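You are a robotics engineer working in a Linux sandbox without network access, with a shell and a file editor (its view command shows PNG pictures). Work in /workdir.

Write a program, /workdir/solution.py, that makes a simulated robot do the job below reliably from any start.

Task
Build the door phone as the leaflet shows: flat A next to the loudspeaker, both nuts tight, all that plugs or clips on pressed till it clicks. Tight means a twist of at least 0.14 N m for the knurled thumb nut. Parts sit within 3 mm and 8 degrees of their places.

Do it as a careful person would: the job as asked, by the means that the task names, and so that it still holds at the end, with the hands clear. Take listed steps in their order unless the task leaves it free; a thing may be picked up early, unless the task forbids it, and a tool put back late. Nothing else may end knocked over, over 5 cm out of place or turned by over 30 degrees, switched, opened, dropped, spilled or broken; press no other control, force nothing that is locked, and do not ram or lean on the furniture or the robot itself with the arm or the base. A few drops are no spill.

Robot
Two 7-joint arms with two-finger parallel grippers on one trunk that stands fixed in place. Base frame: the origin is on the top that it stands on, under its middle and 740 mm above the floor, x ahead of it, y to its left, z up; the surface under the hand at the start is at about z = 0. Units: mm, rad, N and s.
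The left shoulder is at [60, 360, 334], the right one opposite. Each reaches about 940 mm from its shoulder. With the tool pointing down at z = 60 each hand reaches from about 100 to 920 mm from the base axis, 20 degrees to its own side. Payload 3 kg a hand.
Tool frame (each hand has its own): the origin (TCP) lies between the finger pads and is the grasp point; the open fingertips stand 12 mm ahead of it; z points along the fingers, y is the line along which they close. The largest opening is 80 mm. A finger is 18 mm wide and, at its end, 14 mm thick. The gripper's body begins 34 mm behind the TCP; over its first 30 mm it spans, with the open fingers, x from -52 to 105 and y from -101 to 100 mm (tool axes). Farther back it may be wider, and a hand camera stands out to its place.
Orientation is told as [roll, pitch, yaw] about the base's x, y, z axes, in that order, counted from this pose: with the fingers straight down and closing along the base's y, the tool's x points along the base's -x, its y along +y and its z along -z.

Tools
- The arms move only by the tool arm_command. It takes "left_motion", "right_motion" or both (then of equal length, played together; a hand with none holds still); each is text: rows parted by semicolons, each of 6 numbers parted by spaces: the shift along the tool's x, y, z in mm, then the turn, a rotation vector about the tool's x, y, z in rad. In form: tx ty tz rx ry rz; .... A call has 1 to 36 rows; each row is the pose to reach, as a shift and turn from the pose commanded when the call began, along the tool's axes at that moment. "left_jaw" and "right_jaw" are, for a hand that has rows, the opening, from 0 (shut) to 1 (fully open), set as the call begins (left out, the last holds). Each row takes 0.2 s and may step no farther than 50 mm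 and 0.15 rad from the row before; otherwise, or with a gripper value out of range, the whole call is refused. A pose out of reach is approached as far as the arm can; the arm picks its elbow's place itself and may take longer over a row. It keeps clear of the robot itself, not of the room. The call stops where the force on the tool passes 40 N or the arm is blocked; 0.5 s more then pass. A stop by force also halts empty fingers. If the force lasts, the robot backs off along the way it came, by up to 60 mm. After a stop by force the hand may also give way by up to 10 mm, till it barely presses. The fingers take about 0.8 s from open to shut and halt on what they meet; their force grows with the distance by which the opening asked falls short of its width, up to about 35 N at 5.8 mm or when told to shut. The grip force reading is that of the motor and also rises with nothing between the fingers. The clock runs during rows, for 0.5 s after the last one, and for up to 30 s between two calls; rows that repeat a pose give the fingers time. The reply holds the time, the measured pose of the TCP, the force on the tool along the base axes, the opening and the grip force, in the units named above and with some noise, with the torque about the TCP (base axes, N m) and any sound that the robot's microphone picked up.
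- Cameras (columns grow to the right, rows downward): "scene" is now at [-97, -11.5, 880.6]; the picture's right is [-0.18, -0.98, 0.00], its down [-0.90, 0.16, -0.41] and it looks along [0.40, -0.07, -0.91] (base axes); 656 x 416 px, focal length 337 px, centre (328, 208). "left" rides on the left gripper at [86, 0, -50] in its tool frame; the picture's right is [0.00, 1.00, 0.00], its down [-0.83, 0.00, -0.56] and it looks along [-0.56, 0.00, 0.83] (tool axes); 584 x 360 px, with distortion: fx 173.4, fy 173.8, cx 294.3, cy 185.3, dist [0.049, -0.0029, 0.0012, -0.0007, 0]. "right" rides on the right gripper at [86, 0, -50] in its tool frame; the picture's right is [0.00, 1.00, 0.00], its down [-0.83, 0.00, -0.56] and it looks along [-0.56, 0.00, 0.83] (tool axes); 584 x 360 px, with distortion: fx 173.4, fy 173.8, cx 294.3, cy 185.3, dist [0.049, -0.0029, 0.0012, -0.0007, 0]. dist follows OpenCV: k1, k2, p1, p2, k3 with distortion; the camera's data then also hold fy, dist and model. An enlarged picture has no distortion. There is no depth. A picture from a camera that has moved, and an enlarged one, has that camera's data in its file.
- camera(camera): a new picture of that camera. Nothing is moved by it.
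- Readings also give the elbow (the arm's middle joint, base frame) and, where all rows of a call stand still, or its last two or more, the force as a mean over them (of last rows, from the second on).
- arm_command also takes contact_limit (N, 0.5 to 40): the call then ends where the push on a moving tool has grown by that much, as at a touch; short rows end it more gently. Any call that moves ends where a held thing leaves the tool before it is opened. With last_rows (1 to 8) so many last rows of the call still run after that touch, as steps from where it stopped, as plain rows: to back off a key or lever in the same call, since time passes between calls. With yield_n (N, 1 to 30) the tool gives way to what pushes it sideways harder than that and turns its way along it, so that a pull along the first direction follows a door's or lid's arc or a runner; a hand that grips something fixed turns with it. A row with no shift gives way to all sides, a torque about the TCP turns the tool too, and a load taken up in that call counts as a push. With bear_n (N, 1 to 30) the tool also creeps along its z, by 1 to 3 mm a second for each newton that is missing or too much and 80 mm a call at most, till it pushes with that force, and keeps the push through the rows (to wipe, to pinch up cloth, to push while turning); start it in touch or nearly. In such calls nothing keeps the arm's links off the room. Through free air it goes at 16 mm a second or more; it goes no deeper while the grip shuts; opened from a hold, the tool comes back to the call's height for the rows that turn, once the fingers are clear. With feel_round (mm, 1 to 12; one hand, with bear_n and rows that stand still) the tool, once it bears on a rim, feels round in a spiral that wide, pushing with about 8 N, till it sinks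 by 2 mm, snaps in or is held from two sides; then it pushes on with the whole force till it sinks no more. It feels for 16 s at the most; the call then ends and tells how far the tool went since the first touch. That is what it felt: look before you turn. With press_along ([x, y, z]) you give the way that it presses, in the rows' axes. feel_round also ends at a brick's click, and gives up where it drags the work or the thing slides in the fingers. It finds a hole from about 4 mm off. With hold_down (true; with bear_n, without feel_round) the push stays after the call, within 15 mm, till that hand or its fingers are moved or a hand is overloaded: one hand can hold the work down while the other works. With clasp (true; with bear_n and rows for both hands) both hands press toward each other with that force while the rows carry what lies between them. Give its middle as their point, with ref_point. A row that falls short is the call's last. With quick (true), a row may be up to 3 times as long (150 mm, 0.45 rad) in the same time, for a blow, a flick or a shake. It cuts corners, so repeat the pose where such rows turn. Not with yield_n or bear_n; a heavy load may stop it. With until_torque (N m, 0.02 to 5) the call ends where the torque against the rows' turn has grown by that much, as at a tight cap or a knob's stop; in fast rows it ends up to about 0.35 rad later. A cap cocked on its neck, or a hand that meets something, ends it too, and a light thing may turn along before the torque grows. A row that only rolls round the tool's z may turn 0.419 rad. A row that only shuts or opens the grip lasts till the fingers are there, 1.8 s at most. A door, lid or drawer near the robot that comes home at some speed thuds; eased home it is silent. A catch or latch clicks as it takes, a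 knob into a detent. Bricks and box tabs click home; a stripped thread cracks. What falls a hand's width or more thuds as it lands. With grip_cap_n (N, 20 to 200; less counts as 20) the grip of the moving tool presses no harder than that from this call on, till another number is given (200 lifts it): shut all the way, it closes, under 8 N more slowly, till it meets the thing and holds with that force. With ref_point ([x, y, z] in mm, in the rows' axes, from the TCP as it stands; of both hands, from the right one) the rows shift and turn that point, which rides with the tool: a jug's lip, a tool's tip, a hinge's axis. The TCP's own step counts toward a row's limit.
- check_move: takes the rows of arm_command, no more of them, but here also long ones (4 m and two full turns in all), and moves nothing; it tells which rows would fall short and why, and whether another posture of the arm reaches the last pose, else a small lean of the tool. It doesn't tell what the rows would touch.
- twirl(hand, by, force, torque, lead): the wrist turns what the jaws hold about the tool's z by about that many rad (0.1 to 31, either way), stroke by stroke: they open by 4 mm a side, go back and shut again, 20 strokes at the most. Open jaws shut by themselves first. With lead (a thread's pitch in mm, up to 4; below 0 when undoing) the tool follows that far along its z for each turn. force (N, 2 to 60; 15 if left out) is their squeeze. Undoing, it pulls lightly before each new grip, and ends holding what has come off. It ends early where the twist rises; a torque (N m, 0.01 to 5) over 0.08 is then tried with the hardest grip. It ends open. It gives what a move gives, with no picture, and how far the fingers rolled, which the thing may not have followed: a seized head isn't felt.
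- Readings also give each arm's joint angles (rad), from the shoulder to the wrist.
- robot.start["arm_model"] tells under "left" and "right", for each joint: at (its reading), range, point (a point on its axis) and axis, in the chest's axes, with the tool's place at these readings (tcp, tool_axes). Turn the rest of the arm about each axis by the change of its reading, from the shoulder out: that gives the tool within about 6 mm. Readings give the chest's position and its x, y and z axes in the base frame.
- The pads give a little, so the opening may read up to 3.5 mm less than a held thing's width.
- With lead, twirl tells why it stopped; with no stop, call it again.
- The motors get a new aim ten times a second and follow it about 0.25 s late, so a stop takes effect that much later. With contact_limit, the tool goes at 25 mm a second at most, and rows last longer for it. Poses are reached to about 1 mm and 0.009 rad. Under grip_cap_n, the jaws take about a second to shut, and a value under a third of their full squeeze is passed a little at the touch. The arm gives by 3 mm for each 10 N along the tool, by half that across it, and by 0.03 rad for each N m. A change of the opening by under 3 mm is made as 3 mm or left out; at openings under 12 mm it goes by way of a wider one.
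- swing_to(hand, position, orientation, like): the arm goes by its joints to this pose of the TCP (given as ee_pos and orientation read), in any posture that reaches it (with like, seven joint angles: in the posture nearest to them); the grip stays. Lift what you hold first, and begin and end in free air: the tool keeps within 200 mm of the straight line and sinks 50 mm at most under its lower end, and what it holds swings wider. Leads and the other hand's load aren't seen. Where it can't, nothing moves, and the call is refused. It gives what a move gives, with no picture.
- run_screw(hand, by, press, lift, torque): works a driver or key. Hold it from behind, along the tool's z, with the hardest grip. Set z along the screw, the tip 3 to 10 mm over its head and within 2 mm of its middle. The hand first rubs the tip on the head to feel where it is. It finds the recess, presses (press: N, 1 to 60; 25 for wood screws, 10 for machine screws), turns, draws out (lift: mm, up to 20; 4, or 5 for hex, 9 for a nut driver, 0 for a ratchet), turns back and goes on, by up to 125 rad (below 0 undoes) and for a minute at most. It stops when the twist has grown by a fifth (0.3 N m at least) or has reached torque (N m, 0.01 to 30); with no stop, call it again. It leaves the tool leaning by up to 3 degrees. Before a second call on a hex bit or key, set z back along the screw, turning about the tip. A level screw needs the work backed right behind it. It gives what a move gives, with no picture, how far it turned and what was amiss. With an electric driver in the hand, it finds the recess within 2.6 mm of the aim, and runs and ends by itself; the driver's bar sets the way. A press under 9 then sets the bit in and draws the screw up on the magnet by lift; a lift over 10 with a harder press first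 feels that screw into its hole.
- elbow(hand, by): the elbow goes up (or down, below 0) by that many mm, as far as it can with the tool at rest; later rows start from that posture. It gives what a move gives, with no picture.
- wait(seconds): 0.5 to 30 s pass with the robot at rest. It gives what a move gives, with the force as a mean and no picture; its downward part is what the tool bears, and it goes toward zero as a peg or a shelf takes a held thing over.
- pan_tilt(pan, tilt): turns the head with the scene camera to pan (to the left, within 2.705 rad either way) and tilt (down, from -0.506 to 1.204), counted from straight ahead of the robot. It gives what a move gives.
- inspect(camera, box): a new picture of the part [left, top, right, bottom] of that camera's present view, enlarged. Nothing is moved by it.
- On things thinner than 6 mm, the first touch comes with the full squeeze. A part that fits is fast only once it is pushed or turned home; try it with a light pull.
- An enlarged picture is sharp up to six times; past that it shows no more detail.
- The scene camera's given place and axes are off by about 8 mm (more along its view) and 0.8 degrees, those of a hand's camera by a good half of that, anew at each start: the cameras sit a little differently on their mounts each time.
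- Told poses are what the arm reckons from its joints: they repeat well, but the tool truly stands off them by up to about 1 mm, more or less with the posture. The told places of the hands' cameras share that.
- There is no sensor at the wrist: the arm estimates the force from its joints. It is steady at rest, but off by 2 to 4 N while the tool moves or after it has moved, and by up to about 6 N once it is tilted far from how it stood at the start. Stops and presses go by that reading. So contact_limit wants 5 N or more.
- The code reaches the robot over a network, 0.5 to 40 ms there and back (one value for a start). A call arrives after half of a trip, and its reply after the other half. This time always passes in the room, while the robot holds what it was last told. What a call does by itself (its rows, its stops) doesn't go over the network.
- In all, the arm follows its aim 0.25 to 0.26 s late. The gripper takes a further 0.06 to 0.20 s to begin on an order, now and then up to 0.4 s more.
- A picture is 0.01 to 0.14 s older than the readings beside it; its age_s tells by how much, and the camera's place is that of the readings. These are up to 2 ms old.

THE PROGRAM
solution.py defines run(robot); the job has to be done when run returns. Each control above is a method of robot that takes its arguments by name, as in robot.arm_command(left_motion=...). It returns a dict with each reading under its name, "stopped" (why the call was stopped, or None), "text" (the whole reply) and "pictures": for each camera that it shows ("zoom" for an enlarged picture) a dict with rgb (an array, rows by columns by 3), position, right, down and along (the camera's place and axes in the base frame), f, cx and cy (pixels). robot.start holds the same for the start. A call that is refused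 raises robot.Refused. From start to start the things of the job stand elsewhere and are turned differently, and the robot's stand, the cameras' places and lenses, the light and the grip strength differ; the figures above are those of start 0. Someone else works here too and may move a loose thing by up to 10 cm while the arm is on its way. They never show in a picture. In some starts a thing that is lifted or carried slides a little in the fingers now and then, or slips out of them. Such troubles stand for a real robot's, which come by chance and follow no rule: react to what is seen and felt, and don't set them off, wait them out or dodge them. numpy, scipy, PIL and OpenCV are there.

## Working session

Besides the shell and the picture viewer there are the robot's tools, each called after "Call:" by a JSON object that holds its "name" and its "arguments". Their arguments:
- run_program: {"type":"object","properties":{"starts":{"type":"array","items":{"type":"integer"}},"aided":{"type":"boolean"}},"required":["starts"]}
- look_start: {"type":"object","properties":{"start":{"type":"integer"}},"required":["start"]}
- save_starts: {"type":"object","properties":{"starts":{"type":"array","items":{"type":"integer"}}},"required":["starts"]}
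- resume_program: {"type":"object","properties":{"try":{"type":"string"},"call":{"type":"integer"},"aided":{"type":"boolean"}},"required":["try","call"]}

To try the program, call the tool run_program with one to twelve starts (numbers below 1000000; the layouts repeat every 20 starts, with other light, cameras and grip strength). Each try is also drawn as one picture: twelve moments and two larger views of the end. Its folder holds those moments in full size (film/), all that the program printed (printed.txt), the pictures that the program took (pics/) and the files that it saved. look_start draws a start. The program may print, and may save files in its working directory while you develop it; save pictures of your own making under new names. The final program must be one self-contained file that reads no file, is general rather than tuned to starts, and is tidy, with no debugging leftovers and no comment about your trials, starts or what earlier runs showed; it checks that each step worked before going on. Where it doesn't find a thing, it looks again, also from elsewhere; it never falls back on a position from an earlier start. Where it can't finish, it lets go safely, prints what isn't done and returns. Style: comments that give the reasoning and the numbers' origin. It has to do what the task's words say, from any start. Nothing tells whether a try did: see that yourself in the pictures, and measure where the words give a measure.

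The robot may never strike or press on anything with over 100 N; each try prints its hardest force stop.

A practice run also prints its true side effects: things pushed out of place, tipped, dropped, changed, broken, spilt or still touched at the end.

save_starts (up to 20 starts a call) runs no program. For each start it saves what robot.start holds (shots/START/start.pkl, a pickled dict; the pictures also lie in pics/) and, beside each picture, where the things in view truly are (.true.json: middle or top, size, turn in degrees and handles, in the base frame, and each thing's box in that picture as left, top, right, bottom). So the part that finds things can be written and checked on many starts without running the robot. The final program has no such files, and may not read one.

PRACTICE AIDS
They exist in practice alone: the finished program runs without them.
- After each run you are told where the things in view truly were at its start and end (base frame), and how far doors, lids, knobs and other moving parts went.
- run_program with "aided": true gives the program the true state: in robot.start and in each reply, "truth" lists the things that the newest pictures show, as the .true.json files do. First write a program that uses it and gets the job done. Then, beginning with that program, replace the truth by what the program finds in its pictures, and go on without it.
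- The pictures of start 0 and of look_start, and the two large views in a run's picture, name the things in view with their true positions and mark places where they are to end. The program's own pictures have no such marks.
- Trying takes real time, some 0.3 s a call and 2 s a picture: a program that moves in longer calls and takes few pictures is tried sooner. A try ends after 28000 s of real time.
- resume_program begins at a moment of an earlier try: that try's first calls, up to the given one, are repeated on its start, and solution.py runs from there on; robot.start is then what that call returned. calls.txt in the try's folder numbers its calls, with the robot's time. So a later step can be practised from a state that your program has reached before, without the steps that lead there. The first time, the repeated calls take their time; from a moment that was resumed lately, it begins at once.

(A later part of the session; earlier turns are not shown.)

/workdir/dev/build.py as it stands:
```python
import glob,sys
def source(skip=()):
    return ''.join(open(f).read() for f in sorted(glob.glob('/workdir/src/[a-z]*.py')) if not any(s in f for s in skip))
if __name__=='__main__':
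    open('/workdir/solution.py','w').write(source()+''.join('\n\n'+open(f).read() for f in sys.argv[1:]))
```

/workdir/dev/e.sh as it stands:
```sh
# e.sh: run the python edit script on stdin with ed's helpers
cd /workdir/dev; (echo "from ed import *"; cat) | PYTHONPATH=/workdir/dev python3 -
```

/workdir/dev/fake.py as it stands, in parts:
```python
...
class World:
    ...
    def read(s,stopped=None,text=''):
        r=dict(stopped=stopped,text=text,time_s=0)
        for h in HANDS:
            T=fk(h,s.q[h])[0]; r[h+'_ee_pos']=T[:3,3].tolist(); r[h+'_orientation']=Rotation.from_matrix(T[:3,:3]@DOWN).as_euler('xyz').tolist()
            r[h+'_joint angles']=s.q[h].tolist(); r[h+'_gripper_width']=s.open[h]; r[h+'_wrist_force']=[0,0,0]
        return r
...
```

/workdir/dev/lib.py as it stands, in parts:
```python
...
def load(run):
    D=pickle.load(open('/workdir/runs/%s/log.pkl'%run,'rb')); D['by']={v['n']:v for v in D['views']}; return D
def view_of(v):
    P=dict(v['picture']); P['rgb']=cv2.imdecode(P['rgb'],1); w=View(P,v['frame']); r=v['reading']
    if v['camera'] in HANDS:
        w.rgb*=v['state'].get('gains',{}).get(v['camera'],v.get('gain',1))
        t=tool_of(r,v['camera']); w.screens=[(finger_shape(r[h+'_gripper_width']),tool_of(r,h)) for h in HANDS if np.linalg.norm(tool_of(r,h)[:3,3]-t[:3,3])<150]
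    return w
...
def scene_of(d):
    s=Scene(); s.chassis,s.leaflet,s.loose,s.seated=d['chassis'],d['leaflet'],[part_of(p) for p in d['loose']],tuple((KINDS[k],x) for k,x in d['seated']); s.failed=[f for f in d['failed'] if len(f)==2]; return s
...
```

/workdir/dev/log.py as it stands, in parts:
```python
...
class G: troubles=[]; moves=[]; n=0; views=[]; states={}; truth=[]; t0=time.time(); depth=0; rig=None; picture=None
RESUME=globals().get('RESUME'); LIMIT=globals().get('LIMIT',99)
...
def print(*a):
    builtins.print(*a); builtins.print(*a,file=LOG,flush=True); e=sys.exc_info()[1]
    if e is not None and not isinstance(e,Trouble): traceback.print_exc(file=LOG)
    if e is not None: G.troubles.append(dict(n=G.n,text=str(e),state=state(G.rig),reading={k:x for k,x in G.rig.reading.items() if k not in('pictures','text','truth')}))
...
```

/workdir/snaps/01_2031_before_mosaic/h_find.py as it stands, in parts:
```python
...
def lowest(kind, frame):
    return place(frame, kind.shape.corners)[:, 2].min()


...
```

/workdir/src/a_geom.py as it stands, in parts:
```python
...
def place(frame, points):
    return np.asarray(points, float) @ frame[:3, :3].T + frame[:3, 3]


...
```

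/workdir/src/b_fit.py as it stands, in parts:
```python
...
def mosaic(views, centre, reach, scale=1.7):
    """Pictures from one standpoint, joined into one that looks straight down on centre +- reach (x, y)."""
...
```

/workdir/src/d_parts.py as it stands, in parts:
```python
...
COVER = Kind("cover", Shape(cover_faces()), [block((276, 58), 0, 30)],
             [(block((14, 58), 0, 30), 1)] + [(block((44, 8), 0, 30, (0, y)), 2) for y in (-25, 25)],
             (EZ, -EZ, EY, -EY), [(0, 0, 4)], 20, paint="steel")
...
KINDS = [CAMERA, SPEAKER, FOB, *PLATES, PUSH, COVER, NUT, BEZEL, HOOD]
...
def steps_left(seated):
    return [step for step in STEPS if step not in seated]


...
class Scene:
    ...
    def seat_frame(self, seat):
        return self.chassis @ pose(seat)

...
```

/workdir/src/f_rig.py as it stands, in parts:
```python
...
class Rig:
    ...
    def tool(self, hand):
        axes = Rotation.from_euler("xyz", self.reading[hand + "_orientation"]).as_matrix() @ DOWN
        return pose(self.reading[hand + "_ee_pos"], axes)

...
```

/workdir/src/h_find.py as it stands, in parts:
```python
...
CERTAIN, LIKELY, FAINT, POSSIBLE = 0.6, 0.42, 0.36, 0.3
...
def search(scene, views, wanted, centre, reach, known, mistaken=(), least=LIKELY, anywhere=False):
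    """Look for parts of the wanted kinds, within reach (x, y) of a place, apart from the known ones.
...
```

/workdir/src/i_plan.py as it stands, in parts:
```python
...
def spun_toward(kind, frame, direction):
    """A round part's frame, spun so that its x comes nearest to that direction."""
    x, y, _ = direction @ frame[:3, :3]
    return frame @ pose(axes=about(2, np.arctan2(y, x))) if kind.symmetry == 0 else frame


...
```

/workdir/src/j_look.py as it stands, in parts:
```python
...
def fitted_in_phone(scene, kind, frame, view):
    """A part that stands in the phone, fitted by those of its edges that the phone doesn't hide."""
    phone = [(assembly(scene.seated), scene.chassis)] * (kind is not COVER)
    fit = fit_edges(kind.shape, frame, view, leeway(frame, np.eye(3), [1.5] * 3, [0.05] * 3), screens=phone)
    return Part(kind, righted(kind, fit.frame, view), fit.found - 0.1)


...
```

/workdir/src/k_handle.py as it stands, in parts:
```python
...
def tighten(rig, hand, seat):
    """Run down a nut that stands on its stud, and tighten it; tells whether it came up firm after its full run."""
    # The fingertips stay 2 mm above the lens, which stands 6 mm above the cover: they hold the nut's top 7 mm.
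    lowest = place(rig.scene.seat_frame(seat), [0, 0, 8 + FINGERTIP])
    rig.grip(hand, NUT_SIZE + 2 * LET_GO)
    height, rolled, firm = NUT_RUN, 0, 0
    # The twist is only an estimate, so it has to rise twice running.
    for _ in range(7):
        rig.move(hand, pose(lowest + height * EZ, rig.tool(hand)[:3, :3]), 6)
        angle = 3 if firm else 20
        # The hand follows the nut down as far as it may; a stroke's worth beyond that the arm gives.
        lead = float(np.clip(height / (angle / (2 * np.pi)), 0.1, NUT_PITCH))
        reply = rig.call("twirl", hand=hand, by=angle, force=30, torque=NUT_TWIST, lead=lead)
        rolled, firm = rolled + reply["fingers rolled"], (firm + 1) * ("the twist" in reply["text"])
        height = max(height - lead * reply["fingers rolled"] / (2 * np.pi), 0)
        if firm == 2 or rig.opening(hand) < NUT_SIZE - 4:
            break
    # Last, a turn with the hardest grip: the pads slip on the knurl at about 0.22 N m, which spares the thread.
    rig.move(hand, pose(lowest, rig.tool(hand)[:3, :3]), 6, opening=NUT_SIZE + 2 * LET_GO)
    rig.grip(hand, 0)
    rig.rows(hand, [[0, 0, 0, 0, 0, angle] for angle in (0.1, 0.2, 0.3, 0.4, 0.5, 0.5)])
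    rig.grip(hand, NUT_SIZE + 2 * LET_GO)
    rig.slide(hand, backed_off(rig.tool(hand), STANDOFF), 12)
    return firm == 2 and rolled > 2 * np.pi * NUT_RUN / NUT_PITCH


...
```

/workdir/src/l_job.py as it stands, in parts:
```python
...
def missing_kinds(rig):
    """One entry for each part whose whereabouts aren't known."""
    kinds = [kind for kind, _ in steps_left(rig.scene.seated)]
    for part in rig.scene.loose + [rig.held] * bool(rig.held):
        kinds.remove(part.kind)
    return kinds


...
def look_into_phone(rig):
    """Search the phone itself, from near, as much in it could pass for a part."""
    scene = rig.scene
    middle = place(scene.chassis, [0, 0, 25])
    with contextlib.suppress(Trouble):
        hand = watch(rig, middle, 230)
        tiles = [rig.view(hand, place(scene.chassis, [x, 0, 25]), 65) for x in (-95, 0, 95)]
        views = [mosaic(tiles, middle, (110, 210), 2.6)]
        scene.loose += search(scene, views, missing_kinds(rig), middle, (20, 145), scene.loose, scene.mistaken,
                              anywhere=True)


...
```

```bash
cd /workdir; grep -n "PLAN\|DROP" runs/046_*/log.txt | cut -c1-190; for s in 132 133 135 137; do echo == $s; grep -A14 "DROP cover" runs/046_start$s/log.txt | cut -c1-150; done
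```

```text
runs/046_start127/log.txt:1:   0    0 PLAN drops {'cover9': 4, 'lens bezel12': 5}
runs/046_start127/log.txt:274: 691 1287 DROP lens bezel [338. 170.  97.]
runs/046_start129/log.txt:1:   0    0 PLAN drops {'name plate A3': 5, 'name plate C5': 4, 'bell push7': 5, 'cover9': 4, 'rain hood13': 5}
runs/046_start129/log.txt:60: 185  268 DROP name plate A [350.  87.  91.]
runs/046_start129/log.txt:101: 272  378 DROP name plate C [349.  23.  80.]
runs/046_start129/log.txt:157: 407  555 DROP bell push [376. 194. 168.]
runs/046_start129/log.txt:299: 722 1326 DROP rain hood [342. 199. 150.]
runs/046_start132/log.txt:1:   0    0 PLAN drops {'cover9': 3, 'thumb nut11': 5}
runs/046_start132/log.txt:173: 429  585 DROP cover [324.  56. 100.]
runs/046_start132/log.txt:216: 531  872 DROP thumb nut [341. -41.  94.]
runs/046_start133/log.txt:1:   0    0 PLAN drops {'fob reader2': 4, 'bell push8': 9, 'cover9': 2}
runs/046_start133/log.txt:47: 159  240 DROP fob reader [298. -55. 150.]
runs/046_start133/log.txt:199: 497  755 DROP cover [297.  23. 122.]
runs/046_start134/log.txt:1:   0    0 PLAN drops {'camera module0': 2, 'cover9': 4, 'lens bezel12': 1, 'rain hood13': 4}
runs/046_start134/log.txt:9:  69  123 DROP camera module [322. 377. 151.]
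runs/046_start134/log.txt:260: 662 1267 DROP lens bezel [ 449. -373.   74.]
runs/046_start134/log.txt:286: 714 1334 DROP rain hood [405. 254. 150.]
runs/046_start135/log.txt:1:   0    0 PLAN drops {'fob reader2': 5, 'bell push6': 3, 'cover9': 2, 'thumb nut10': 2, 'thumb nut11': 5, 'rain hood13': 4}
runs/046_start135/log.txt:46: 154  220 DROP fob reader [361. 247.  86.]
runs/046_start135/log.txt:116: 299  396 DROP bell push [ 371. -147.  150.]
runs/046_start135/log.txt:225: 600  846 DROP cover [273.  41. 112.]
runs/046_start135/log.txt:247: 650  921 DROP thumb nut [ 384. -206.  149.]
runs/046_start135/log.txt:282: 740 1179 DROP thumb nut [288. -92.  98.]
runs/046_start135/log.txt:327: 835 1468 DROP rain hood [290. 149. 150.]
runs/046_start136/log.txt:1:   0    0 PLAN drops {'cover9': 3, 'lens bezel12': 5}
runs/046_start136/log.txt:264: 659 1209 DROP lens bezel [242. -27.  94.]
runs/046_start137/log.txt:1:   0    0 PLAN drops {'name plate A3': 3, 'cover9': 2, 'lens bezel12': 5}
runs/046_start137/log.txt:57: 173  244 DROP name plate A [349.  67. 151.]
runs/046_start137/log.txt:221: 586  821 DROP cover [345.  60. 126.]
runs/046_start137/log.txt:297: 747 1342 DROP lens bezel [341. 168.  97.]
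== 132
 429  585 DROP cover [324.  56. 100.]
cover: the cover slipped out of the fingers
 432  590 == hunt  (973s)
 435  593 == take cover (984s)
 439  603 look r True True 0.82 [319.9  56.2  40.3] moved 1.0 err[ 0.9 -0.8 -0.7] tilt 34/36 yaw -90/-91
 442  607 look r False True 0.79 [320.   56.2  40.5] moved 0.1 err[ 1.  -0.8 -0.5] tilt 34/36 yaw -90/-91
 445  614 gripped r w59.2/58 open +9.0 lean 29/0 [ 0.    0.   24.75]
 448  615 hold 0.69 change [ 0.86  1.67  0.3   0.09 -0.01 -0.  ] err[ 0.9 -0.5 -1. ] tilt 34/35 yaw -90/-91
 448  615 == seat_part cover (1010s)
 453  621 hold 0.81 change [-0.24  0.02  0.58  0.    0.   -0.  ] err[ 0.4 -0.8 -0.6] tilt 0/0 yaw -90/-90
 454  621 chassis [341.38  80.17   9.75] change [-0.14 -0.01  0.17] 0.67/1152
 458  629 hold 0.78 change [ 0.08 -0.1  -0.12  0.    0.    0.  ] err[ 0.3 -0.4 -1. ] tilt 0/0 yaw -90/-90
 464  637 pressed 12.0 F [-2.5 -5.1 10.6] left -1.8
 465  638 inserted True [-0.21  0.57 -1.73] miss [ 0.  -0.3] [0.3 0.6] [ 0.6 -0.6] [-0.6 -0. ]
 468  641 chassis [340.86  80.7    8.44] change [-0.52 -0.52 -1.32] 0.96/749
== 133
 497  755 DROP cover [297.  23. 122.]
cover: the cover slipped out of the fingers
 500  760 == hunt  (1212s)
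 503  763 == look_into_phone  (1221s)
 507  770 == take cover (1229s)
 509  775 look r True True 0.74 [302.4  29.6  56.6] moved 0.3 err[-0.6  0.6 -0.4] tilt 15/15 yaw -119/-120
 511  777 look r False True 0.68 [302.1  29.   56. ] moved 0.9 err[-0.9  0.  -1. ] tilt 15/15 yaw -119/-120
 515  784 gripped r w58.0/58 open +12.0 lean 15/0 [ 0.    0.   24.75]
 518  786 hold 0.73 change [-0.44 -0.65 -0.28  0.01  0.    0.  ] err[-0.8  0.3 -0.3] tilt 15/15 yaw -120/-120
 518  786 == seat_part cover (1250s)
 522  789 hold 0.83 change [-0.19 -0.09  0.16  0.   -0.    0.  ] err[-0.4 -0.2 -0.3] tilt 0/0 yaw -89/-90
 523  789 chassis [290.45  31.5    9.17] change [ 0.55 -0.27  0.25] 0.65/1241
 526  795 hold 0.85 change [-0.06 -0.05  0.45 -0.    0.    0.  ] err[-0.3  0.4 -0.6] tilt 0/0 yaw -89/-90
 532  804 pressed 12.0 F [-2.7  0.  14.8] left -0.4
 533  805 inserted True [ 0.08 -0.59 -0.51] miss [ 0.3 -0.2] [ 0.1 -0.4] [0.1 0.7] [-0.2  0.1]
== 135
 600  846 DROP cover [273.  41. 112.]
cover: the cover slipped out of the fingers
 603  851 == hunt  (1345s)
 606  854 == take cover (1352s)
 609  862 look l True True 0.52 [258.8  41.8  40.4] moved 0.8 err[-0.2 -0.2 -0.6] tilt 34/39 yaw -96/-96
 611  866 look l False True 0.59 [259.1  42.2  40.4] moved 0.5 err[ 0.1  0.2 -0.6] tilt 38/39 yaw -96/-96
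 615  874 gripped l w58.9/58 open +9.0 lean 43/29 [ 6.82  0.   26.82]
 618  876 hold 0.68 change [-1.5   0.83 -0.95  0.01  0.   -0.02] err[ 0.   1.4 -1.4] tilt 34/36 yaw -94/-95
 618  876 == seat_part cover (1378s)
 623  881 hold 0.79 change [ 0.07  0.52  0.11  0.   -0.    0.  ] err[-0.6  0.9 -1. ] tilt 0/2 yaw -89/-90
 624  881 chassis [290.44  31.45   9.19] change [-0.11 -0.18  0.17] 0.52/1496
 627  886 hold 0.82 change [ 0.4   0.13 -0.02  0.    0.    0.  ] err[-0.3  1.1 -0.8] tilt 0/1 yaw -90/-90
 631  892 pressed 12.0 F [-1.4  4.1 11.6] left -0.5
 632  894 inserted True [-0.46 -0.21  0.07] miss [ 0.2 -0. ] [ 0.5 -0.4] [-0.4  0.3] [-0.4 -0.1]
 635  896 chassis [290.35  31.77   8.42] change [-0.32 -0.1  -0.77] 0.92/830
== 137
 586  821 DROP cover [345.  60. 126.]
cover: the cover slipped out of the fingers
 589  826 == hunt  (1248s)
 592  828 == take cover (1256s)
 594  835 look r True False 0.55 [343.   44.   57.2] moved 0.0 err[ 0.   2.  13.2] tilt 11/3 yaw -86/-87
cover: the cover isn't where it seemed to be
 594  835 == hunt  (1264s)
 596  840 == take cover (1273s)
 598  850 look r True True 0.84 [343.2  41.8  43.6] moved 0.7 err[ 0.2 -0.2 -0.4] tilt 3/3 yaw -87/-87
 600  853 look r False True 0.83 [343.5  41.8  43.7] moved 0.3 err[ 0.5 -0.2 -0.3] tilt 3/3 yaw -87/-87
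 603  859 gripped r w58.0/58 open +12.0 lean 11/14 [-2.85  0.   25.62]
 606  861 hold 0.83 change [-0.51 -0.01 -0.38 -0.    0.    0.  ] err[ 0.5 -0.1 -0.6] tilt 3/3 yaw -87/-87
 606  861 == seat_part cover (1298s)
 611  865 hold 0.83 change [ 0.16 -0.12  0.23 -0.   -0.   -0.  ] err[ 0.3 -0.  -0.8] tilt 0/1 yaw -89/-90
 612  865 chassis [340.54  79.64   9.18] change [ 0.73 -0.44 -0.23] 0.65/730
```

```bash
cd /workdir; grep -A70 "DROP lens" runs/046_start137/log.txt | cut -c1-150 | head -90; echo; grep -n -B6 -A6 "40 N\|force on" runs/046_start129/log.txt | cut -c1-170 | head -70
```

```text
 747 1342 DROP lens bezel [341. 168.  97.]
lens bezel: the lens bezel slipped out of the fingers
 750 1347 == hunt  (2168s)
 753 1353 == look_into_phone  (2172s)
 757 1355 == take lens bezel (2175s)
 761 1362 look l True False 0.49 [335.1 -11.8  58. ] moved 0.0 err[  -4.9 -181.8    8. ] tilt 64/0
lens bezel: the lens bezel isn't where it seemed to be
 761 1362 == hunt  (2184s)
 764 1364 == look_into_phone  (2186s)
 783 1372 survey: missing ['lens bezel'] low []
 783 1372 == look_into_phone  (2203s)
 789 1380 == take lens bezel (2211s)
 793 1388 look r True False 0.43 [ 31.5 -33.   13.1] moved 0.0 err[-308.5 -203.   -36.9] tilt 89/0
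lens bezel: the lens bezel isn't where it seemed to be
 793 1388 == hunt  (2220s)
 796 1390 == take lens bezel (2223s)
 799 1396 look r True False 0.45 [ 8.7 29.1 12.8] moved 0.0 err[-331.3 -140.9  -37.2] tilt 81/0
lens bezel: the lens bezel isn't where it seemed to be
 799 1396 == hunt  (2231s)
 818 1412 survey: missing ['lens bezel'] low []
 818 1412 == look_into_phone  (2251s)
 822 1419 == take lens bezel (2257s)
 826 1424 look r True True 0.51 [357.6 219.1  22.9] moved 4.0 err[ 17.6  49.1 -27.1] tilt 74/0
 826 1424 == make_room lens bezel (2262s)
lens bezel: the lens bezel can't be shoved either
 826 1424 == hunt  (2263s)
 829 1429 == look_into_phone  (2267s)
 849 1440 survey: missing ['lens bezel'] low []
 849 1440 == look_into_phone  (2284s)
 857 1449 == take lens bezel (2292s)
 860 1455 look r True False 0.49 [-41.4  20.5  13.9] moved 0.0 err[-381.4 -149.5  -36.1] tilt 64/0
lens bezel: the lens bezel isn't where it seemed to be
 860 1455 == hunt  (2300s)
 877 1465 survey: missing ['rain hood'] low [('lens bezel', 0.48)]
 877 1465 == take lens bezel (2331s)
 882 1490 look l True True 0.54 [476.2 321.   22.4] moved 9.4 err[136.2 151.  -27.6] tilt 89/0
 885 1497 look l False True 0.56 [477.1 320.7  22.9] moved 1.1 err[137.1 150.7 -27.1] tilt 89/0
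lens bezel: the left hand didn't get hold of the lens bezel
 890 1505 == take lens bezel (2365s)
 895 1520 look l True False 0.56 [477.1 320.7  22.9] moved 0.0 err[137.1 150.7 -27.1] tilt 89/0
lens bezel: the lens bezel isn't where it seemed to be
 895 1520 == hunt  (2381s)
 898 1522 == take lens bezel (2390s)
 902 1540 look l True True 0.44 [485.  386.7  23.5] moved 8.8 err[145.  216.7 -26.5] tilt 72/0
 907 1550 look l True True 0.51 [484.  372.2  21. ] moved 14.7 err[144.  202.2 -29. ] tilt 31/0
 912 1558 look l True False 0.51 [484.  372.2  21. ] moved 0.0 err[144.  202.2 -29. ] tilt 31/0
lens bezel: the lens bezel isn't where it seemed to be
 912 1558 == hunt  (2425s)
 915 1561 == take lens bezel (2436s)
 918 1576 look l True True 0.53 [531.1 363.2  14.9] moved 15.0 err[191.1 193.2 -35.1] tilt 98/0
 921 1578 look l False False 0.53 [531.1 363.2  14.9] moved 0.0 err[191.1 193.2 -35.1] tilt 98/0
lens bezel: the lens bezel isn't where it seemed to be
 921 1578 == hunt  (2453s)
 924 1582 == take lens bezel (2463s)
 927 1594 look l True True 0.49 [467.6 348.   24.9] moved 18.7 err[127.6 178.  -25.1] tilt 73/0
 932 1604 look r True False 0.49 [467.6 348.   24.9] moved 0.0 err[127.6 178.  -25.1] tilt 73/0
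lens bezel: the lens bezel isn't where it seemed to be
 932 1604 == hunt  (2483s)
 935 1610 == take lens bezel (2489s)
 938 1618 look l True True 0.56 [538.7 336.7  13.9] moved 2.6 err[198.7 166.7 -36.1] tilt 75/0
 943 1625 look l True False 0.56 [538.7 336.7  13.9] moved 0.0 err[198.7 166.7 -36.1] tilt 75/0
lens bezel: the lens bezel isn't where it seemed to be
 943 1625 == hunt  (2502s)
 962 1642 survey: missing [] low [('lens bezel', 0.37)]
 962 1642 == hunt  (2522s)
 978 1655 survey: missing [] low []
 978 1655 == take lens bezel (2541s)
 981 1665 look l True True 0.44 [529.8 398.8  14.1] moved 11.6 err[189.8 228.8 -35.9] tilt 77/0
 984 1669 look l True False 0.44 [529.8 398.8  14.1] moved 0.0 err[189.8 228.8 -35.9] tilt 77/0
lens bezel: the lens bezel isn't where it seemed to be
 984 1669 == hunt  (2551s)

245- 614  840 chassis [341.66  78.62   8.49] change [-0.22  0.16  0.1 ] 0.75/287
246- 617  844 > arm_c l [341.  200.9  66.2] F [-2.8  0.3  0. ] stopped in row 3 (left hand): TOUCH, as far along as the tool got
247- 617  844 inserted True [-0.68  0.29  4.8 ] miss [-0.   0.4] [-0.2  0.2] [-0.3 -0.7] [-0.7  0.3]
248- 621  912 > twirl l [340.7 202.7  65.9] F [-0.7  0.   0. ] fingers rolled: 8.552 / strokes: 8
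249- 623  975 > twirl l [341.  202.8  63.8] F [-0.1  1.   0.5] fingers rolled: 19.373 / strokes: 7
250- 625 1029 > twirl l [340.9 202.9  62.3] F [-0.1  1.3 -0.5] fingers rolled: 9.495 / strokes: 6 / stopped: the twist at the wrist rose to the torque asked for
251: 627 1031 > twirl l [340.2 201.2  62.2] F [-0.6  0.9 -0.6] stopped: the force on the tool passed its limit at 40 N (the readings are from after the stop); the command
252- 630 1044 > twirl l [340.  201.6  62.3] F [-0.1  0.6 -1. ] fingers rolled: 0.035 / strokes: 2 / stopped: the twist at the wrist rose to the torque asked for
253: 632 1046 > twirl l [340.2 200.9  62.4] F [ 0.1  0.7 -0.6] stopped: the force on the tool passed its limit at 40 N (the readings are from after the stop); the command
254- 635 1058 > twirl l [340.1 201.   62.4] F [ 0.   1.4 -0.5] fingers rolled: 0.035 / strokes: 2 / stopped: the twist at the wrist rose to the torque asked for
255: 637 1060 > arm_c l [340.4 201.6  62.1] F [-0.3  1.4  1.1] stopped in row 1 (left hand): the force on the tool passed its limit at 40 N (the readings are from after t
256- 640 1066 tight False
257- 641 1066 chassis [340.98  79.81   7.97] change [-1.19 -0.68 -0.51] 0.85/362
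258- 641 1066 SITS True 0.79 [-1.07 -0.16  0.9 ] err[-0.1 -0.2  0.8] tilt 0/0
259- 641 1066 == take thumb nut (1761s)
260- 646 1076 look l True True 0.75 [401.5 -96.1  16.5] moved 0.1 err[-0.5 -0.1 -0.5] tilt 0/0
261- 648 1079 look l False True 0.75 [401.7 -96.2  16.4] moved 0.2 err[-0.3 -0.2 -0.6] tilt 0/0
```

```bash
cd /workdir; sed -n 246,256p runs/046_start129/log.txt | cut -c1-420; cat dev/log.py | head -120
```

```text
 617  844 > arm_c l [341.  200.9  66.2] F [-2.8  0.3  0. ] stopped in row 3 (left hand): TOUCH, as far along as the tool got
 617  844 inserted True [-0.68  0.29  4.8 ] miss [-0.   0.4] [-0.2  0.2] [-0.3 -0.7] [-0.7  0.3]
 621  912 > twirl l [340.7 202.7  65.9] F [-0.7  0.   0. ] fingers rolled: 8.552 / strokes: 8
 623  975 > twirl l [341.  202.8  63.8] F [-0.1  1.   0.5] fingers rolled: 19.373 / strokes: 7
 625 1029 > twirl l [340.9 202.9  62.3] F [-0.1  1.3 -0.5] fingers rolled: 9.495 / strokes: 6 / stopped: the twist at the wrist rose to the torque asked for
 627 1031 > twirl l [340.2 201.2  62.2] F [-0.6  0.9 -0.6] stopped: the force on the tool passed its limit at 40 N (the readings are from after the stop); the commanded pose is now the measured one / fingers rolled: 0.0 / strokes: 0
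 630 1044 > twirl l [340.  201.6  62.3] F [-0.1  0.6 -1. ] fingers rolled: 0.035 / strokes: 2 / stopped: the twist at the wrist rose to the torque asked for
 632 1046 > twirl l [340.2 200.9  62.4] F [ 0.1  0.7 -0.6] stopped: the force on the tool passed its limit at 40 N (the readings are from after the stop); the commanded pose is now the measured one / fingers rolled: 0.0 / strokes: 0
 635 1058 > twirl l [340.1 201.   62.4] F [ 0.   1.4 -0.5] fingers rolled: 0.035 / strokes: 2 / stopped: the twist at the wrist rose to the torque asked for
 637 1060 > arm_c l [340.4 201.6  62.1] F [-0.3  1.4  1.1] stopped in row 1 (left hand): the force on the tool passed its limit at 40 N (the readings are from after the stop); the commanded pose is now the measured one
 640 1066 tight False
# dev wrapper: logs, records views, saves states for resume
import pickle,time,traceback
np.set_printoptions(precision=2,suppress=True,linewidth=170)
class G: troubles=[]; moves=[]; n=0; views=[]; states={}; truth=[]; t0=time.time(); depth=0; rig=None; picture=None
RESUME=globals().get('RESUME'); LIMIT=globals().get('LIMIT',99)
import builtins,sys
LOG=open('log.txt','w')
def say(*a): builtins.print('%4d %4.0f'%(G.n,G.rig.reading['time_s']),'  '*G.depth+' '.join(str(x) for x in a),flush=True,file=LOG)
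def print(*a):
    builtins.print(*a); builtins.print(*a,file=LOG,flush=True); e=sys.exc_info()[1]
    if e is not None and not isinstance(e,Trouble): traceback.print_exc(file=LOG)
    if e is not None: G.troubles.append(dict(n=G.n,text=str(e),state=state(G.rig),reading={k:x for k,x in G.rig.reading.items() if k not in('pictures','text','truth')}))
_call=Rig.call
def _c(self,name,**a):
    G.n+=1
    try: r=_call(self,name,**a)
    except Refused as t:
        if name=='swing_to': say('REFUSED swing',a['hand'][0],np.round(a['position']),np.round(a['like'],2),str(t)[41:70] if 'no way there' not in str(t) else '')
        else: say('REFUSED',str(t)[:150])
        G.moves.append((G.n,name,a,str(t)))
        raise
    if name!='inspect': G.moves.append((G.n,name,a,{k:x for k,x in self.reading.items() if k not in('pictures','text','truth')}))
    if name=='inspect': G.picture=r['pictures']['zoom']; G.truth=r.get('truth') or []
    extra=[l for l in r['text'].split('\n') if not l.startswith(('left_','right_','chest','head ','time','stops so')) and 'joints allow' not in l and name!='inspect']
    if extra:
        h=a.get('hand') or ('left' if 'left_motion' in a else 'right')
        say('>',name[:5],h[0],self.tool(h)[:3,3].round(1),'F',self.force(h),' / '.join(extra).replace('the force on the tool changed by as much as was asked; the commanded pose now lies on the row\'s line','TOUCH')[:260])
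    return r
Rig.call=_c
_view=Rig.view
def _v(self,camera,point,half):
    v=_view(self,camera,point,half); P=dict(G.picture); P['rgb']=cv2.imencode('.jpg',P['rgb'],[1,97])[1]
    G.views.append(dict(n=G.n,camera=camera,point=point,half=half,picture=P,frame=v.frame,truth=G.truth,reading={k:x for k,x in self.reading.items() if k not in('pictures','text','truth')},state=state(self)))
    return v
Rig.view=_v
def pp(p): return None if p is None else dict(p.__dict__,kind=KINDS.index(p.kind))
def state(rig):
    s=rig.scene
    return dict(chassis=s.chassis,leaflet=s.leaflet,loose=[pp(p) for p in s.loose],seated=[(KINDS.index(k),x) for k,x in s.seated],held=pp(rig.held),corr=dict(rig.corrections),gains=dict(rig.gains),lost_at=s.lost_at,failed=list(s.failed))
def restore(rig,d):
    s=rig.scene; P=lambda p:None if p is None else Part(**dict(p,kind=KINDS[p['kind']]))
    s.chassis,s.leaflet,s.loose,s.seated,rig.held,rig.corrections=d['chassis'],d['leaflet'],[P(p) for p in d['loose']],tuple((KINDS[k],x) for k,x in d['seated']),P(d['held']),d['corr']
    rig.gains=d.get('gains') or {h:np.ones(3,np.float32) for h in HANDS}
    s.lost_at,s.failed=d['lost_at'],[f for f in d['failed'] if len(f)==2]
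def terr(p):
    n={'name plate A':'red','name plate B':'yellow','name plate C':'teal'}.get(p.kind.name,p.kind.name); c=[t for t in G.truth if n in t['name']]
    if not c: return ''
    t=min(c,key=lambda t:np.linalg.norm(p.middle-t['centre'])); yaw=np.degrees(np.arctan2(p.frame[1,0],p.frame[0,0]))
    return 'err%s tilt %d/%d'%((p.middle-t['centre']).round(1),np.degrees(np.arccos(np.clip(p.frame[2,2],-1,1))),t['tilt'])+(' yaw %d/%d'%(yaw,t['yaw']) if p.kind.symmetry else '')
def wrap(name,after=None,before=None):
    f=globals()[name]
    def g(*a,**k):
        x=before(*a,**k) if before else None
        r=f(*a,**k)
        if after: after(r,x,*a,**k)
        return r
    globals()[name]=g
def mark(rig,*a,**k): G.states[G.n]=state(rig)
wrap('look_at',lambda r,x,rig,hand,part,afresh:say('look',hand[0],afresh,r,'%.2f'%part.score,part.middle.round(1),'moved %.1f'%np.linalg.norm(part.middle-x),terr(part)),lambda rig,hand,part,afresh:part.middle)
wrap('measure_hold',lambda r,x,rig,view:say('hold %.2f'%rig.held.score,'change',step_between(inverse(x),inverse(rig.held.hold)),terr(rig.held)),lambda rig,view:rig.held.hold)
wrap('measure_chassis',lambda r,x,rig,view:say('chassis',rig.scene.chassis[:3,3],'change',step_between(x,rig.scene.chassis)[:3],'%.2f/%d'%(G.fit.found,G.fit.length)),lambda rig,view:rig.scene.chassis)
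wrap('track',lambda r,x,*a,**k:setattr(G,'fit',r))
wrap('close_on',lambda r,x,rig,part,pick:say('gripped',pick.hand[0],'w%.1f/%d'%(rig.opening(pick.hand),pick.width),'open +%.1f'%(pick.opening-pick.width),'lean %d/%d'%(np.degrees(lean(rig.tool(pick.hand))),np.degrees(lean(pick.hold))),pick.hold[:3,3]))
wrap('insert',lambda r,x,rig,home:say('inserted',r,(rig.tool(rig.held.hand)-home)[:3,3],'miss',*G.miss[-4:]))
wrap('tighten',lambda r,x,*a:say('tight',r))
wrap('sits_right',lambda r,x,rig,hand,part,seat:say('SITS',r,'%.2f'%part.score,place(inverse(rig.scene.seat_frame(seat)),part.frame[:3,3]),terr(part)))
wrap('survey',lambda r,x,sc,*a,**k:say('survey: missing',[k.name for k in missing_kinds(G.rig)],'low',[(p.kind.name,round(float(p.score),2)) for p in sc.loose if p.score<.5]))
for _n in ('take','carry_on','hunt'): wrap(_n,None,mark)
for _n in ('take','set_down','hand_over','seat_part','hunt','press_home','make_room','unscrew','look_into_phone'): wrap(_n,None,lambda rig,*a,_n=_n,**k:say('==',_n,a[0].kind.name if a and hasattr(a[0],'kind') else '','(%ds)'%(time.time()-G.t0)))
_feel=Rig.feel
def _f(self,hand,target,*a,**k):
    r=_feel(self,hand,target,*a,**k); G.miss.append((self.tool(hand)-target)[:2,3].round(1)); return r
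Rig.feel=_f; G.miss=[]
_press=Rig.press
def _p(self,hand,free,force,home):
    _press(self,hand,free,force,home); say('pressed',force,'F',self.force(hand)-free,'left %.1f'%(self.tool(hand)[2,3]-home[2,3]))
Rig.press=_p
_build=build_in
def build_in(rig,kind,seat):
    if (kind,seat) in rig.scene.seated: return
    if len(rig.scene.seated)>=LIMIT: raise Trouble('limit')
    _build(rig,kind,seat)
_init=Rig.__init__; _ready=get_ready
def _i(self,robot,scene):
    G.rig=self
    if not RESUME: return _init(self,robot,scene)
    D=pickle.load(open('/workdir/runs/%s/log.pkl'%RESUME[0],'rb')); G.n=RESUME[1]
    self.robot,self.scene,self.reading,self.held,self.clicks=robot,scene,robot.start,None,0
    self.lenses,self.told_mounts=D['lenses'],D['told']; restore(self,D['states'][RESUME[1]])
Rig.__init__=_i
def get_ready(rig):
    if not RESUME: _ready(rig)
_run=run
def run(robot):
    try: _run(robot)
    finally:
        pickle.dump(dict(troubles=G.troubles,moves=G.moves,views=G.views,states=G.states,lenses=G.rig.lenses,told=G.rig.told_mounts),open('log.pkl','wb')); say('end (%ds) cpu %ds %dMB'%(time.time()-G.t0,time.process_time(),__import__('resource').getrusage(0).ru_maxrss//1024))
```

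```bash
cd /workdir/dev; cat > t56.py <<'EOF'
# nuts: aim of the hand and where it ends after each twirl, against the nut's true place
from lib import *
rows=[]
for f in sorted(glob.glob('/workdir/runs/04[3-6]_*/log.pkl')):
    run=f.split('/')[-2]; D=pickle.load(open(f,'rb')); M=D['moves']; k=0
    while k<len(M):
        if M[k][1]=='twirl' and M[k][2]['by']>0:
            h=M[k][2]['hand']; j=k; E=[]; 
            while j<len(M) and (M[j][1]=='twirl' or (j+1<len(M) and M[j+1][1]=='twirl')):
                if M[j][1]=='twirl': E.append((np.array(M[j-1][3][h+'_ee_pos']),np.array(M[j][3][h+'_ee_pos']),M[j][3].get('fingers rolled'),M[j][3]['stopped']))
                j+=1
            V=[v for v in D['views'] if v['n']>M[j-1][0]][0]; T=[t for t in V['truth'] if 'nut' in t['name']]
            if T:
                t=min(T,key=lambda t:np.linalg.norm(np.array(t['centre'])-E[0][1]))['centre']
                print(run[-8:],run[:3],h[0],'aim',(E[0][0]-t)[:2].round(1),'ends',*[(e[1]-t)[:2].round(1) for e in E],'z %.1f'%(E[-1][1][2]-t[2]))
                rows.append([np.linalg.norm((E[0][0]-t)[:2])]+[np.linalg.norm((E[i][1]-t)[:2]) for i in (0,1,-2,-1)]+[np.linalg.norm((E[0][0]-E[1][1])[:2])])
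            k=j
        k+=1
R=np.array(rows); print(R.mean(0),R.max(0))
EOF
OPENBLAS_NUM_THREADS=1 python3 t56.py | cut -c1-150
```

```text
start111 043 r aim [1.4 0.3] ends [-0.6  0.1] [-0.4 -0.2] [-0.4 -0.1] z 12.5
start111 043 l aim [ 0.4 -0.6] ends [-0.5  0. ] [-1.  -0.1] [-0.1 -0.6] [ 0.1 -0.7] z 13.0
start112 043 r aim [1.3 1.1] ends [1. 1.] [1.3 0.7] z 12.5
start112 043 r aim [1.4 0. ] ends [1.3 0.9] z 13.6Traceback (most recent call last):
  File "/workdir/dev/t56.py", line 16, in <module>
    rows.append([np.linalg.norm((E[0][0]-t)[:2])]+[np.linalg.norm((E[i][1]-t)[:2]) for i in (0,1,-2,-1)]+[np.linalg.norm((E[0][0]-E[1][1])[:2])])
                                                                   ~^^^
IndexError: list index out of range
```

```bash
cd /workdir/dev; python3 - <<'EOF'
s=open('t56.py').read()
s=s.replace("(M[j][1]=='twirl' or (j+1<len(M) and M[j+1][1]=='twirl'))","any(m[1]=='twirl' for m in M[j:j+4])").replace("if T:","if T and len(E)>1:")
open('t56.py','w').write(s)
EOF
OPENBLAS_NUM_THREADS=1 python3 t56.py | cut -c1-150
```

```text
start111 043 r aim [1.4 0.3] ends [-0.6  0.1] [-0.4 -0.2] [-0.4 -0.1] z 12.5
start111 043 l aim [ 0.4 -0.6] ends [-0.5  0. ] [-1.  -0.1] [-0.1 -0.6] [ 0.1 -0.7] z 13.0
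start112 043 r aim [1.3 1.1] ends [1. 1.] [1.3 0.7] [1.3 0.9] z 13.6
start112 043 l aim [ 1.5 -0.2] ends [-1.6  0.6] [-1.4  0.8] [-1.2  0.4] [ 1.  -0.7] z 11.9
start113 043 r aim [-0.4  1.4] ends [-1.3 -0.2] [-0.1 -0.4] [0.2 1. ] [-1.   3.4] [-0.1  0.4] [-0.5  2.1] [-0.1  0.5] z 11.8
start113 043 l aim [ 1.7 -1.6] ends [-0.2  0. ] [-0.3 -0.1] [0.7 0.2] [ 1.3 -0.9] z 12.7
start115 043 r aim [1.4 0.8] ends [0.3 0.3] [0.4 0. ] [0.  0.1] [1.  0.3] z 12.8
start115 043 l aim [ 0.5 -0.8] ends [-1.   0.3] [-1.  1.] [0.6 0.4] [ 0.2 -0.4] z 12.2
start116 043 l aim [ 1.6 -1.5] ends [-0.2 -0.4] [0.4 0.1] [1.1 0. ] [ 1.7 -1. ] z 12.4
start116 043 l aim [1.2 0. ] ends [-0.3  0.7] [ 0.1 -0.5] [-0.6  0.2] [ 2.  -0.2] z 12.9
start117 043 r aim [ 0.2 -0.1] ends [0.7 0.6] [0.7 0.2] [-0.4 -0.5] [ 0.8 -0.2] z 13.4
start117 043 l aim [0.4 0.9] ends [-0.8  0.5] [-1.2  0.4] [0.5 1.3] [0.5 0.8] z 12.1
start118 043 r aim [0.7 0.2] ends [0.3 0.2] [0.1 0.2] [-0.4  0. ] [ 0.1 -0.3] z 12.3
start118 043 l aim [ 0.5 -0.8] ends [-1.1  0.3] [-0.9  0.3] [-0.9  0.7] [-0.1  0.9] z 12.1
start120 044 l aim [-2.  -0.5] ends [-1.5 -0.3] [-1.7 -0.1] [-0.6  0.9] [-0.1 -0.1] [-1.2 -0.5] [-1.  -0.3] z 12.1
start120 044 l aim [ 1.1 -0.7] ends [0.6 0.9] [1.  1.1] [1.1 0.2] z 12.3
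start123 044 l aim [ 1.  -1.5] ends [-0.1  0.8] [-0.2  0.3] [1.1 0.5] [ 1.5 -1. ] z 11.9
start123 044 l aim [ 1.3 -1.2] ends [-0.4 -0.8] [-0.4 -0.7] [-0.2 -0.7] [0.1 0.2] z 12.5
start124 044 l aim [ 0.7 -0.7] ends [-0.5  0. ] [-0.4  0.4] [ 0.9 -0.7] [0.5 0.2] z 12.0
start124 044 l aim [1.6 1.7] ends [0.5 0.7] [0.5 0.8] [1.  1.5] [1.5 0.7] z 12.0
start125 044 l aim [0.  0.1] ends [-1.2 -1.2] [-1.3 -0.5] [-0.3  0.4] [-0.7 -0.4] z 12.3
start125 044 l aim [2.4 0.8] ends [ 0.6 -0.4] [0.9 0.1] [0.9 0.4] [1.6 1. ] z 12.2
start126 044 r aim [-1.2  0.9] ends [-1.7 -0.6] [0.1 0.2] [0.4 0.9] [0.1 0.7] z 12.0
start126 044 l aim [0.5 0. ] ends [-0.6 -0.3] [-0.9 -0.4] [0.5 0.4] z 12.1
start128 045 l aim [ 0.8 -1. ] ends [-0.3  0.9] [-0.1  2.7] [-0.3  1.6] [1.6 0.7] z 12.2
start128 045 l aim [0.1 0.2] ends [-0.4  0. ] [-1.   0.8] [0.4 1.1] [ 0.1 -0.4] z 13.6
start130 045 r aim [ 0.  -0.4] ends [-0.3  0.4] [0.  0.6] [0.  0.1] [0.3 0.3] z 12.9
start130 045 l aim [ 0.6 -0.6] ends [-0.7 -0.3] [-0.6  0.7] [-0.7 -0.2] [-0.5 -0.2] z 12.8
start131 045 r aim [-1.  -0.7] ends [-1.3  0.3] [-0.5 -0.2] [-0.2 -1. ] [-0.5 -0.3] [-0.5 -0.6] z 13.0
start131 045 l aim [-0.3 -0.6] ends [-0.9 -1.1] [-0.7 -0.1] [-0.2 -0.3] [ 1.  -1.1] z 12.4
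start127 046 r aim [ 2.5 -0.6] ends [ 1.4 -0.8] [ 1.8 -1.4] [ 1.2 -1.1] [ 1.4 -1.2] z 12.5
start127 046 l aim [-0.3 -0.2] ends [-1.5 -0.6] [-1.2  1.2] [-1.1 -0.2] [-0.9 -1.1] z 13.3
start129 046 l aim [-0.1 -1.8] ends [-0.3 -0.3] [ 0.  -0.2] [-0.1 -0.1] [-0.8 -1.8] [-1.  -1.4] [-0.8 -2.1] [-0.9 -2. ] z 12.4
start129 046 l aim [ 2.  -0.5] ends [-0.6  0. ] [-0.8 -0.3] [0.8 0.2] z 12.2
start132 046 r aim [ 0.7 -0.6] ends [-0.4  0.3] [ 0.4 -0.3] [-0.3 -0.7] [ 0.7 -0.8] z 13.2
start132 046 l aim [-0.4 -1.3] ends [-0.5 -0.5] [-0.1 -0.1] [-0.5  0.5] [ 0.1 -0.4] z 13.1
start133 046 r aim [ 0.2 -0.5] ends [-1.1  0.6] [-0.7  0.7] [-1.1 -0.1] [-0.2  0.4] z 12.9
start133 046 l aim [1.4 0.1] ends [-0.2 -0.4] [-0.4  0.7] [ 0.7 -0.1] [1.5 0. ] z 12.9
start134 046 r aim [-0.2 -0.1] ends [-0.3 -0.6] [-1.3 -0.7] [-0.1 -0.6] [-0.6 -0.5] z 13.2
start134 046 l aim [-0.1  0.2] ends [-1.3  1. ] [-1.3  0.1] [-0.6  0. ] [ 0.3 -0.6] z 13.2
start135 046 r aim [ 0.5 -0.5] ends [1.1 0. ] [0.5 0. ] [ 0.8 -0.2] [ 0.6 -0.4] z 12.6
start135 046 l aim [ 0.1 -0.5] ends [-0.4 -0.8] [-0.1  0.2] [-0.6 -0.2] [ 0.3 -0.3] z 11.7
start136 046 l aim [ 0.3 -0.4] ends [-0.1  1.5] [-0.6  1.7] [1.  1.6] [0.2 0.9] z 13.2
start136 046 l aim [-0.8 -0.6] ends [-2.3  0.7] [-1.8  0.5] [-0.5  0.6] [-0.5 -0.4] z 11.9
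start137 046 r aim [-1.8  0. ] ends [-1.3  0.8] [-1.4  0.5] [-0.7  0.2] [-1.1 -0.3] z 12.7
start137 046 l aim [ 0.2 -0.4] ends [-0.3 -0.6] [ 0.4 -0.2] [-0.2 -0.6] [ 0.4 -0.2] z 13.0
[1.17 0.98 0.95 0.96 0.99 1.47] [2.57 2.4  2.7  2.25 2.19 3.81]
```

```bash
cd /workdir && bash dev/e.sh <<'EOF'
sub('src/k_handle.py',
('''        rolled, firm = rolled + reply["fingers rolled"], (firm + 1) * ("the twist" in reply["text"])
        height = max(height - lead * reply["fingers rolled"] / (2 * np.pi), 0)
''','''        run = reply["fingers rolled"]
        rolled, height = rolled + run, max(height - lead * run / (2 * np.pi), 0)
        firm = firm + 1 if "the twist" in reply["text"] else firm * bool(reply["stopped"])
        if run > np.pi:
            # Grips from all sides centre the hand on the nut; 2 mm beside a tight one, the jaws would jolt the arm.
            lowest[:2] = (lowest[:2] + rig.tool(hand)[:2, 3]) / 2
'''))
EOF
cd dev; cat > t57.py <<'EOF'
# direct fits at the open seats in the mosaics of look_into_phone
from lib import *
for f in sorted(glob.glob('/workdir/runs/04[56]_*/log.pkl')):
    run=f.split('/')[-2]; D=pickle.load(open(f,'rb')); V=[v for v in D['views'] if v['half']==65]; seen=set()
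    for i in range(len(V)-2):
        t=V[i:i+3]
        if t[2]['n']-t[0]['n']!=2: continue
        sc=scene_of(t[0]['state'])
        if len(sc.seated) in seen: continue
        seen.add(len(sc.seated))
        w=mosaic([view_of(x) for x in t],place(sc.chassis,[0,0,25]),(110,210),2.6); T=sum((x['truth'] for x in t),[]); out=[]
        for kind,seat in steps_left(sc.seated):
            if (COVER,COVER.seats[0]) not in sc.seated and KINDS.index(kind)>KINDS.index(COVER): continue
            H=spun_toward(kind,sc.seat_frame(seat),w.eye-sc.seat_frame(seat)[:3,3]); p=fitted_in_phone(sc,kind,H,w)
            n={'name plate A':'red','name plate B':'yellow','name plate C':'teal'}.get(kind.name,kind.name)
            there=any(n in x['name'] and np.linalg.norm(place(H,kind.shape.middle)-x['centre'])<12 for x in T)
            out.append('%s %.2f%s'%(kind.name.split()[-1],p.score,' THERE'*there))
        print(run,t[0]['n'],' | '.join(out),flush=True)
EOF
OPENBLAS_NUM_THREADS=1 python3 t57.py
```

```text
045_start127 93 module 0.14 | loudspeaker 0.19 | reader 0.05 | A 0.61 | B 0.80 | C 0.68 | push 0.29 | push 0.33 | push 0.39 | cover 0.23
045_start128 202 B 0.79 | C 0.45 | push 0.33 | push 0.38 | push 0.45 | cover 0.34
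045_start129 395 push 0.44 | cover 0.33
045_start129 495 cover 0.33
045_start130 546 nut 0.68 THERE | nut -0.01 | bezel -0.06 | hood 0.14
045_start131 651 hood 0.60 THERE
045_start132 180 A 0.85 | B 0.82 | C 0.44 | push 0.32 | push 0.39 | push 0.46 | cover 0.37
045_start132 559 cover 0.32
045_start133 458 cover 0.32
045_start134 557 cover 0.37
046_start129 730 hood 0.57 THERE
046_start132 539 nut 0.66 THERE | bezel -0.05 | hood 0.12
046_start133 505 cover 0.14
046_start134 721 hood 0.03
046_start135 435 push 0.42 | cover 0.32
046_start135 657 nut -0.06 | nut 0.03 | bezel -0.05 | hood 0.03
046_start135 748 nut 0.72 THERE | bezel -0.04 | hood 0.10
046_start135 843 hood 0.41 THERE
046_start136 667 bezel 0.73 THERE | hood 0.12
046_start137 755 bezel 0.75 THERE | hood 0.10
```

```bash
cd /workdir && bash dev/e.sh <<'EOF'
sub('src/l_job.py',
('''        views = [mosaic(tiles, middle, (110, 210), 2.6)]
        scene.loose += search(scene, views, missing_kinds(rig), middle, (20, 145), scene.loose, scene.mistaken,
                              anywhere=True)
''','''        view = mosaic(tiles, middle, (110, 210), 2.6)
        for kind, seat in steps_left(scene.seated):
            # A part may drop straight into its seat. Those on the cover show little that could pass for one.
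            if kind in missing_kinds(rig) and (COVER, COVER.seats[0]) in scene.seated:
                part = fitted_in_phone(scene, kind, scene.seat_frame(seat), view)
                scene.loose += [part] if part.score > FAINT else []
        scene.loose += search(scene, [view], missing_kinds(rig), middle, (20, 145), scene.loose, scene.mistaken,
                              anywhere=True)
'''))
sub('dev/log.py',
('''    D=pickle.load(open('/workdir/runs/%s/log.pkl'%RESUME[0],'rb')); G.n=RESUME[1]
''','''    if isinstance(RESUME,list): globals()['RESUME']=min(RESUME,key=lambda r:abs(r[2]-robot.start['time_s']))
    D=pickle.load(open('/workdir/runs/%s/log.pkl'%RESUME[0],'rb')); G.n=RESUME[1]
'''))
EOF
for r in 045_start127 045_start133 045_start134; do grep -A3 "DROP cover" runs/$r/log.txt; done; grep -A3 "DROP lens" runs/046_start137/log.txt; for r in 045_start127:630 045_start133:453 045_start134:552 046_start137:750; do grep -E "^ *${r#*:}[ :.]" runs/${r%:*}/calls.txt | cut -c1-120; done; head -3 runs/046_start137/calls.txt | cut -c1-150
```

```text
 627  859 DROP cover [356.  85. 123.]
cover: the cover slipped out of the fingers
 630  865 == hunt  (1226s)
 633  868 == take cover (1235s)
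 450  628 DROP cover [281.   9. 137.]
cover: the cover slipped out of the fingers
 453  632 == hunt  (970s)
 456  635 == look_into_phone  (974s)
 549  782 DROP cover [359.  50. 137.]
cover: the cover slipped out of the fingers
 552  787 == hunt  (1143s)
 555  790 == look_into_phone  (1149s)
 747 1342 DROP lens bezel [341. 168.  97.]
lens bezel: the lens bezel slipped out of the fingers
 750 1347 == hunt  (2168s)
 753 1353 == look_into_phone  (2172s)
630 867.6 s swing_to
453 633.2 s arm_command
552 790.4 s inspect
750 1348.0 s arm_command
1 2.1 s swing_to
2 3.8 s swing_to
3 3.8 s inspect
```

```bash
cd /workdir; for r in 045_start127:630 045_start133:453 045_start134:552 046_start137:750; do n=${r#*:}; echo $r; sed -n "$((n-7)),$((n+1))p" runs/${r%:*}/calls.txt | cut -c1-60 | tr '\n' '|'; echo; done
```

```text
045_start127:630
623 854.0 s inspect|624 854.2 s inspect|625 859.2 s arm_command|626 861.3 s arm_command|627 863.6 s arm_command|628 864.7 s wait|629 865.4 s arm_command|630 867.6 s swing_to|631 867.6 s inspect|
045_start133:453
446 622.4 s arm_command|447 622.4 s inspect|448 622.7 s inspect|449 627.6 s arm_command|450 629.4 s arm_command|451 631.5 s arm_command|452 632.5 s wait|453 633.2 s arm_command|454 635.3 s swing_to|
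045_start134:552
545 777.1 s inspect|546 782.1 s arm_command|547 784.0 s arm_command|548 786.4 s arm_command|549 787.4 s wait|550 788.2 s arm_command|551 790.4 s swing_to|552 790.4 s inspect|553 794.4 s swing_to|
046_start137:750
743 1341.0 s arm_command|744 1341.7 s arm_command|745 1341.7 s inspect|746 1341.8 s inspect|747 1344.4 s arm_command|748 1346.3 s arm_command|749 1347.1 s arm_command|750 1348.0 s arm_command|751 1352.8 s swing_to|
```

```bash
cd /workdir; echo "RESUME=[('045_start127',630,864.7),('045_start133',453,632.5),('045_start134',552,787.4),('046_start137',750,1347.1)]" > /tmp/res.py; echo "LIMIT=99" > /tmp/opt.py; cat >> /tmp/res.py <<'EOF'
LIMIT=99
EOF
python3 dev/build.py /tmp/res.py dev/log.py; sed -i "s/^def build_in(rig,kind,seat):$/def build_in(rig,kind,seat):\n    if RESUME and RESUME[0].startswith('045') and len(rig.scene.seated)>=10: raise Trouble('limit')/" solution.py; tail -22 solution.py | head -8
```

```text
_build=build_in
def build_in(rig,kind,seat):
    if RESUME and RESUME[0].startswith('045') and len(rig.scene.seated)>=10: raise Trouble('limit')
    if (kind,seat) in rig.scene.seated: return
    if len(rig.scene.seated)>=LIMIT: raise Trouble('limit')
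    _build(rig,kind,seat)
_init=Rig.__init__; _ready=get_ready
def _i(self,robot,scene):
```

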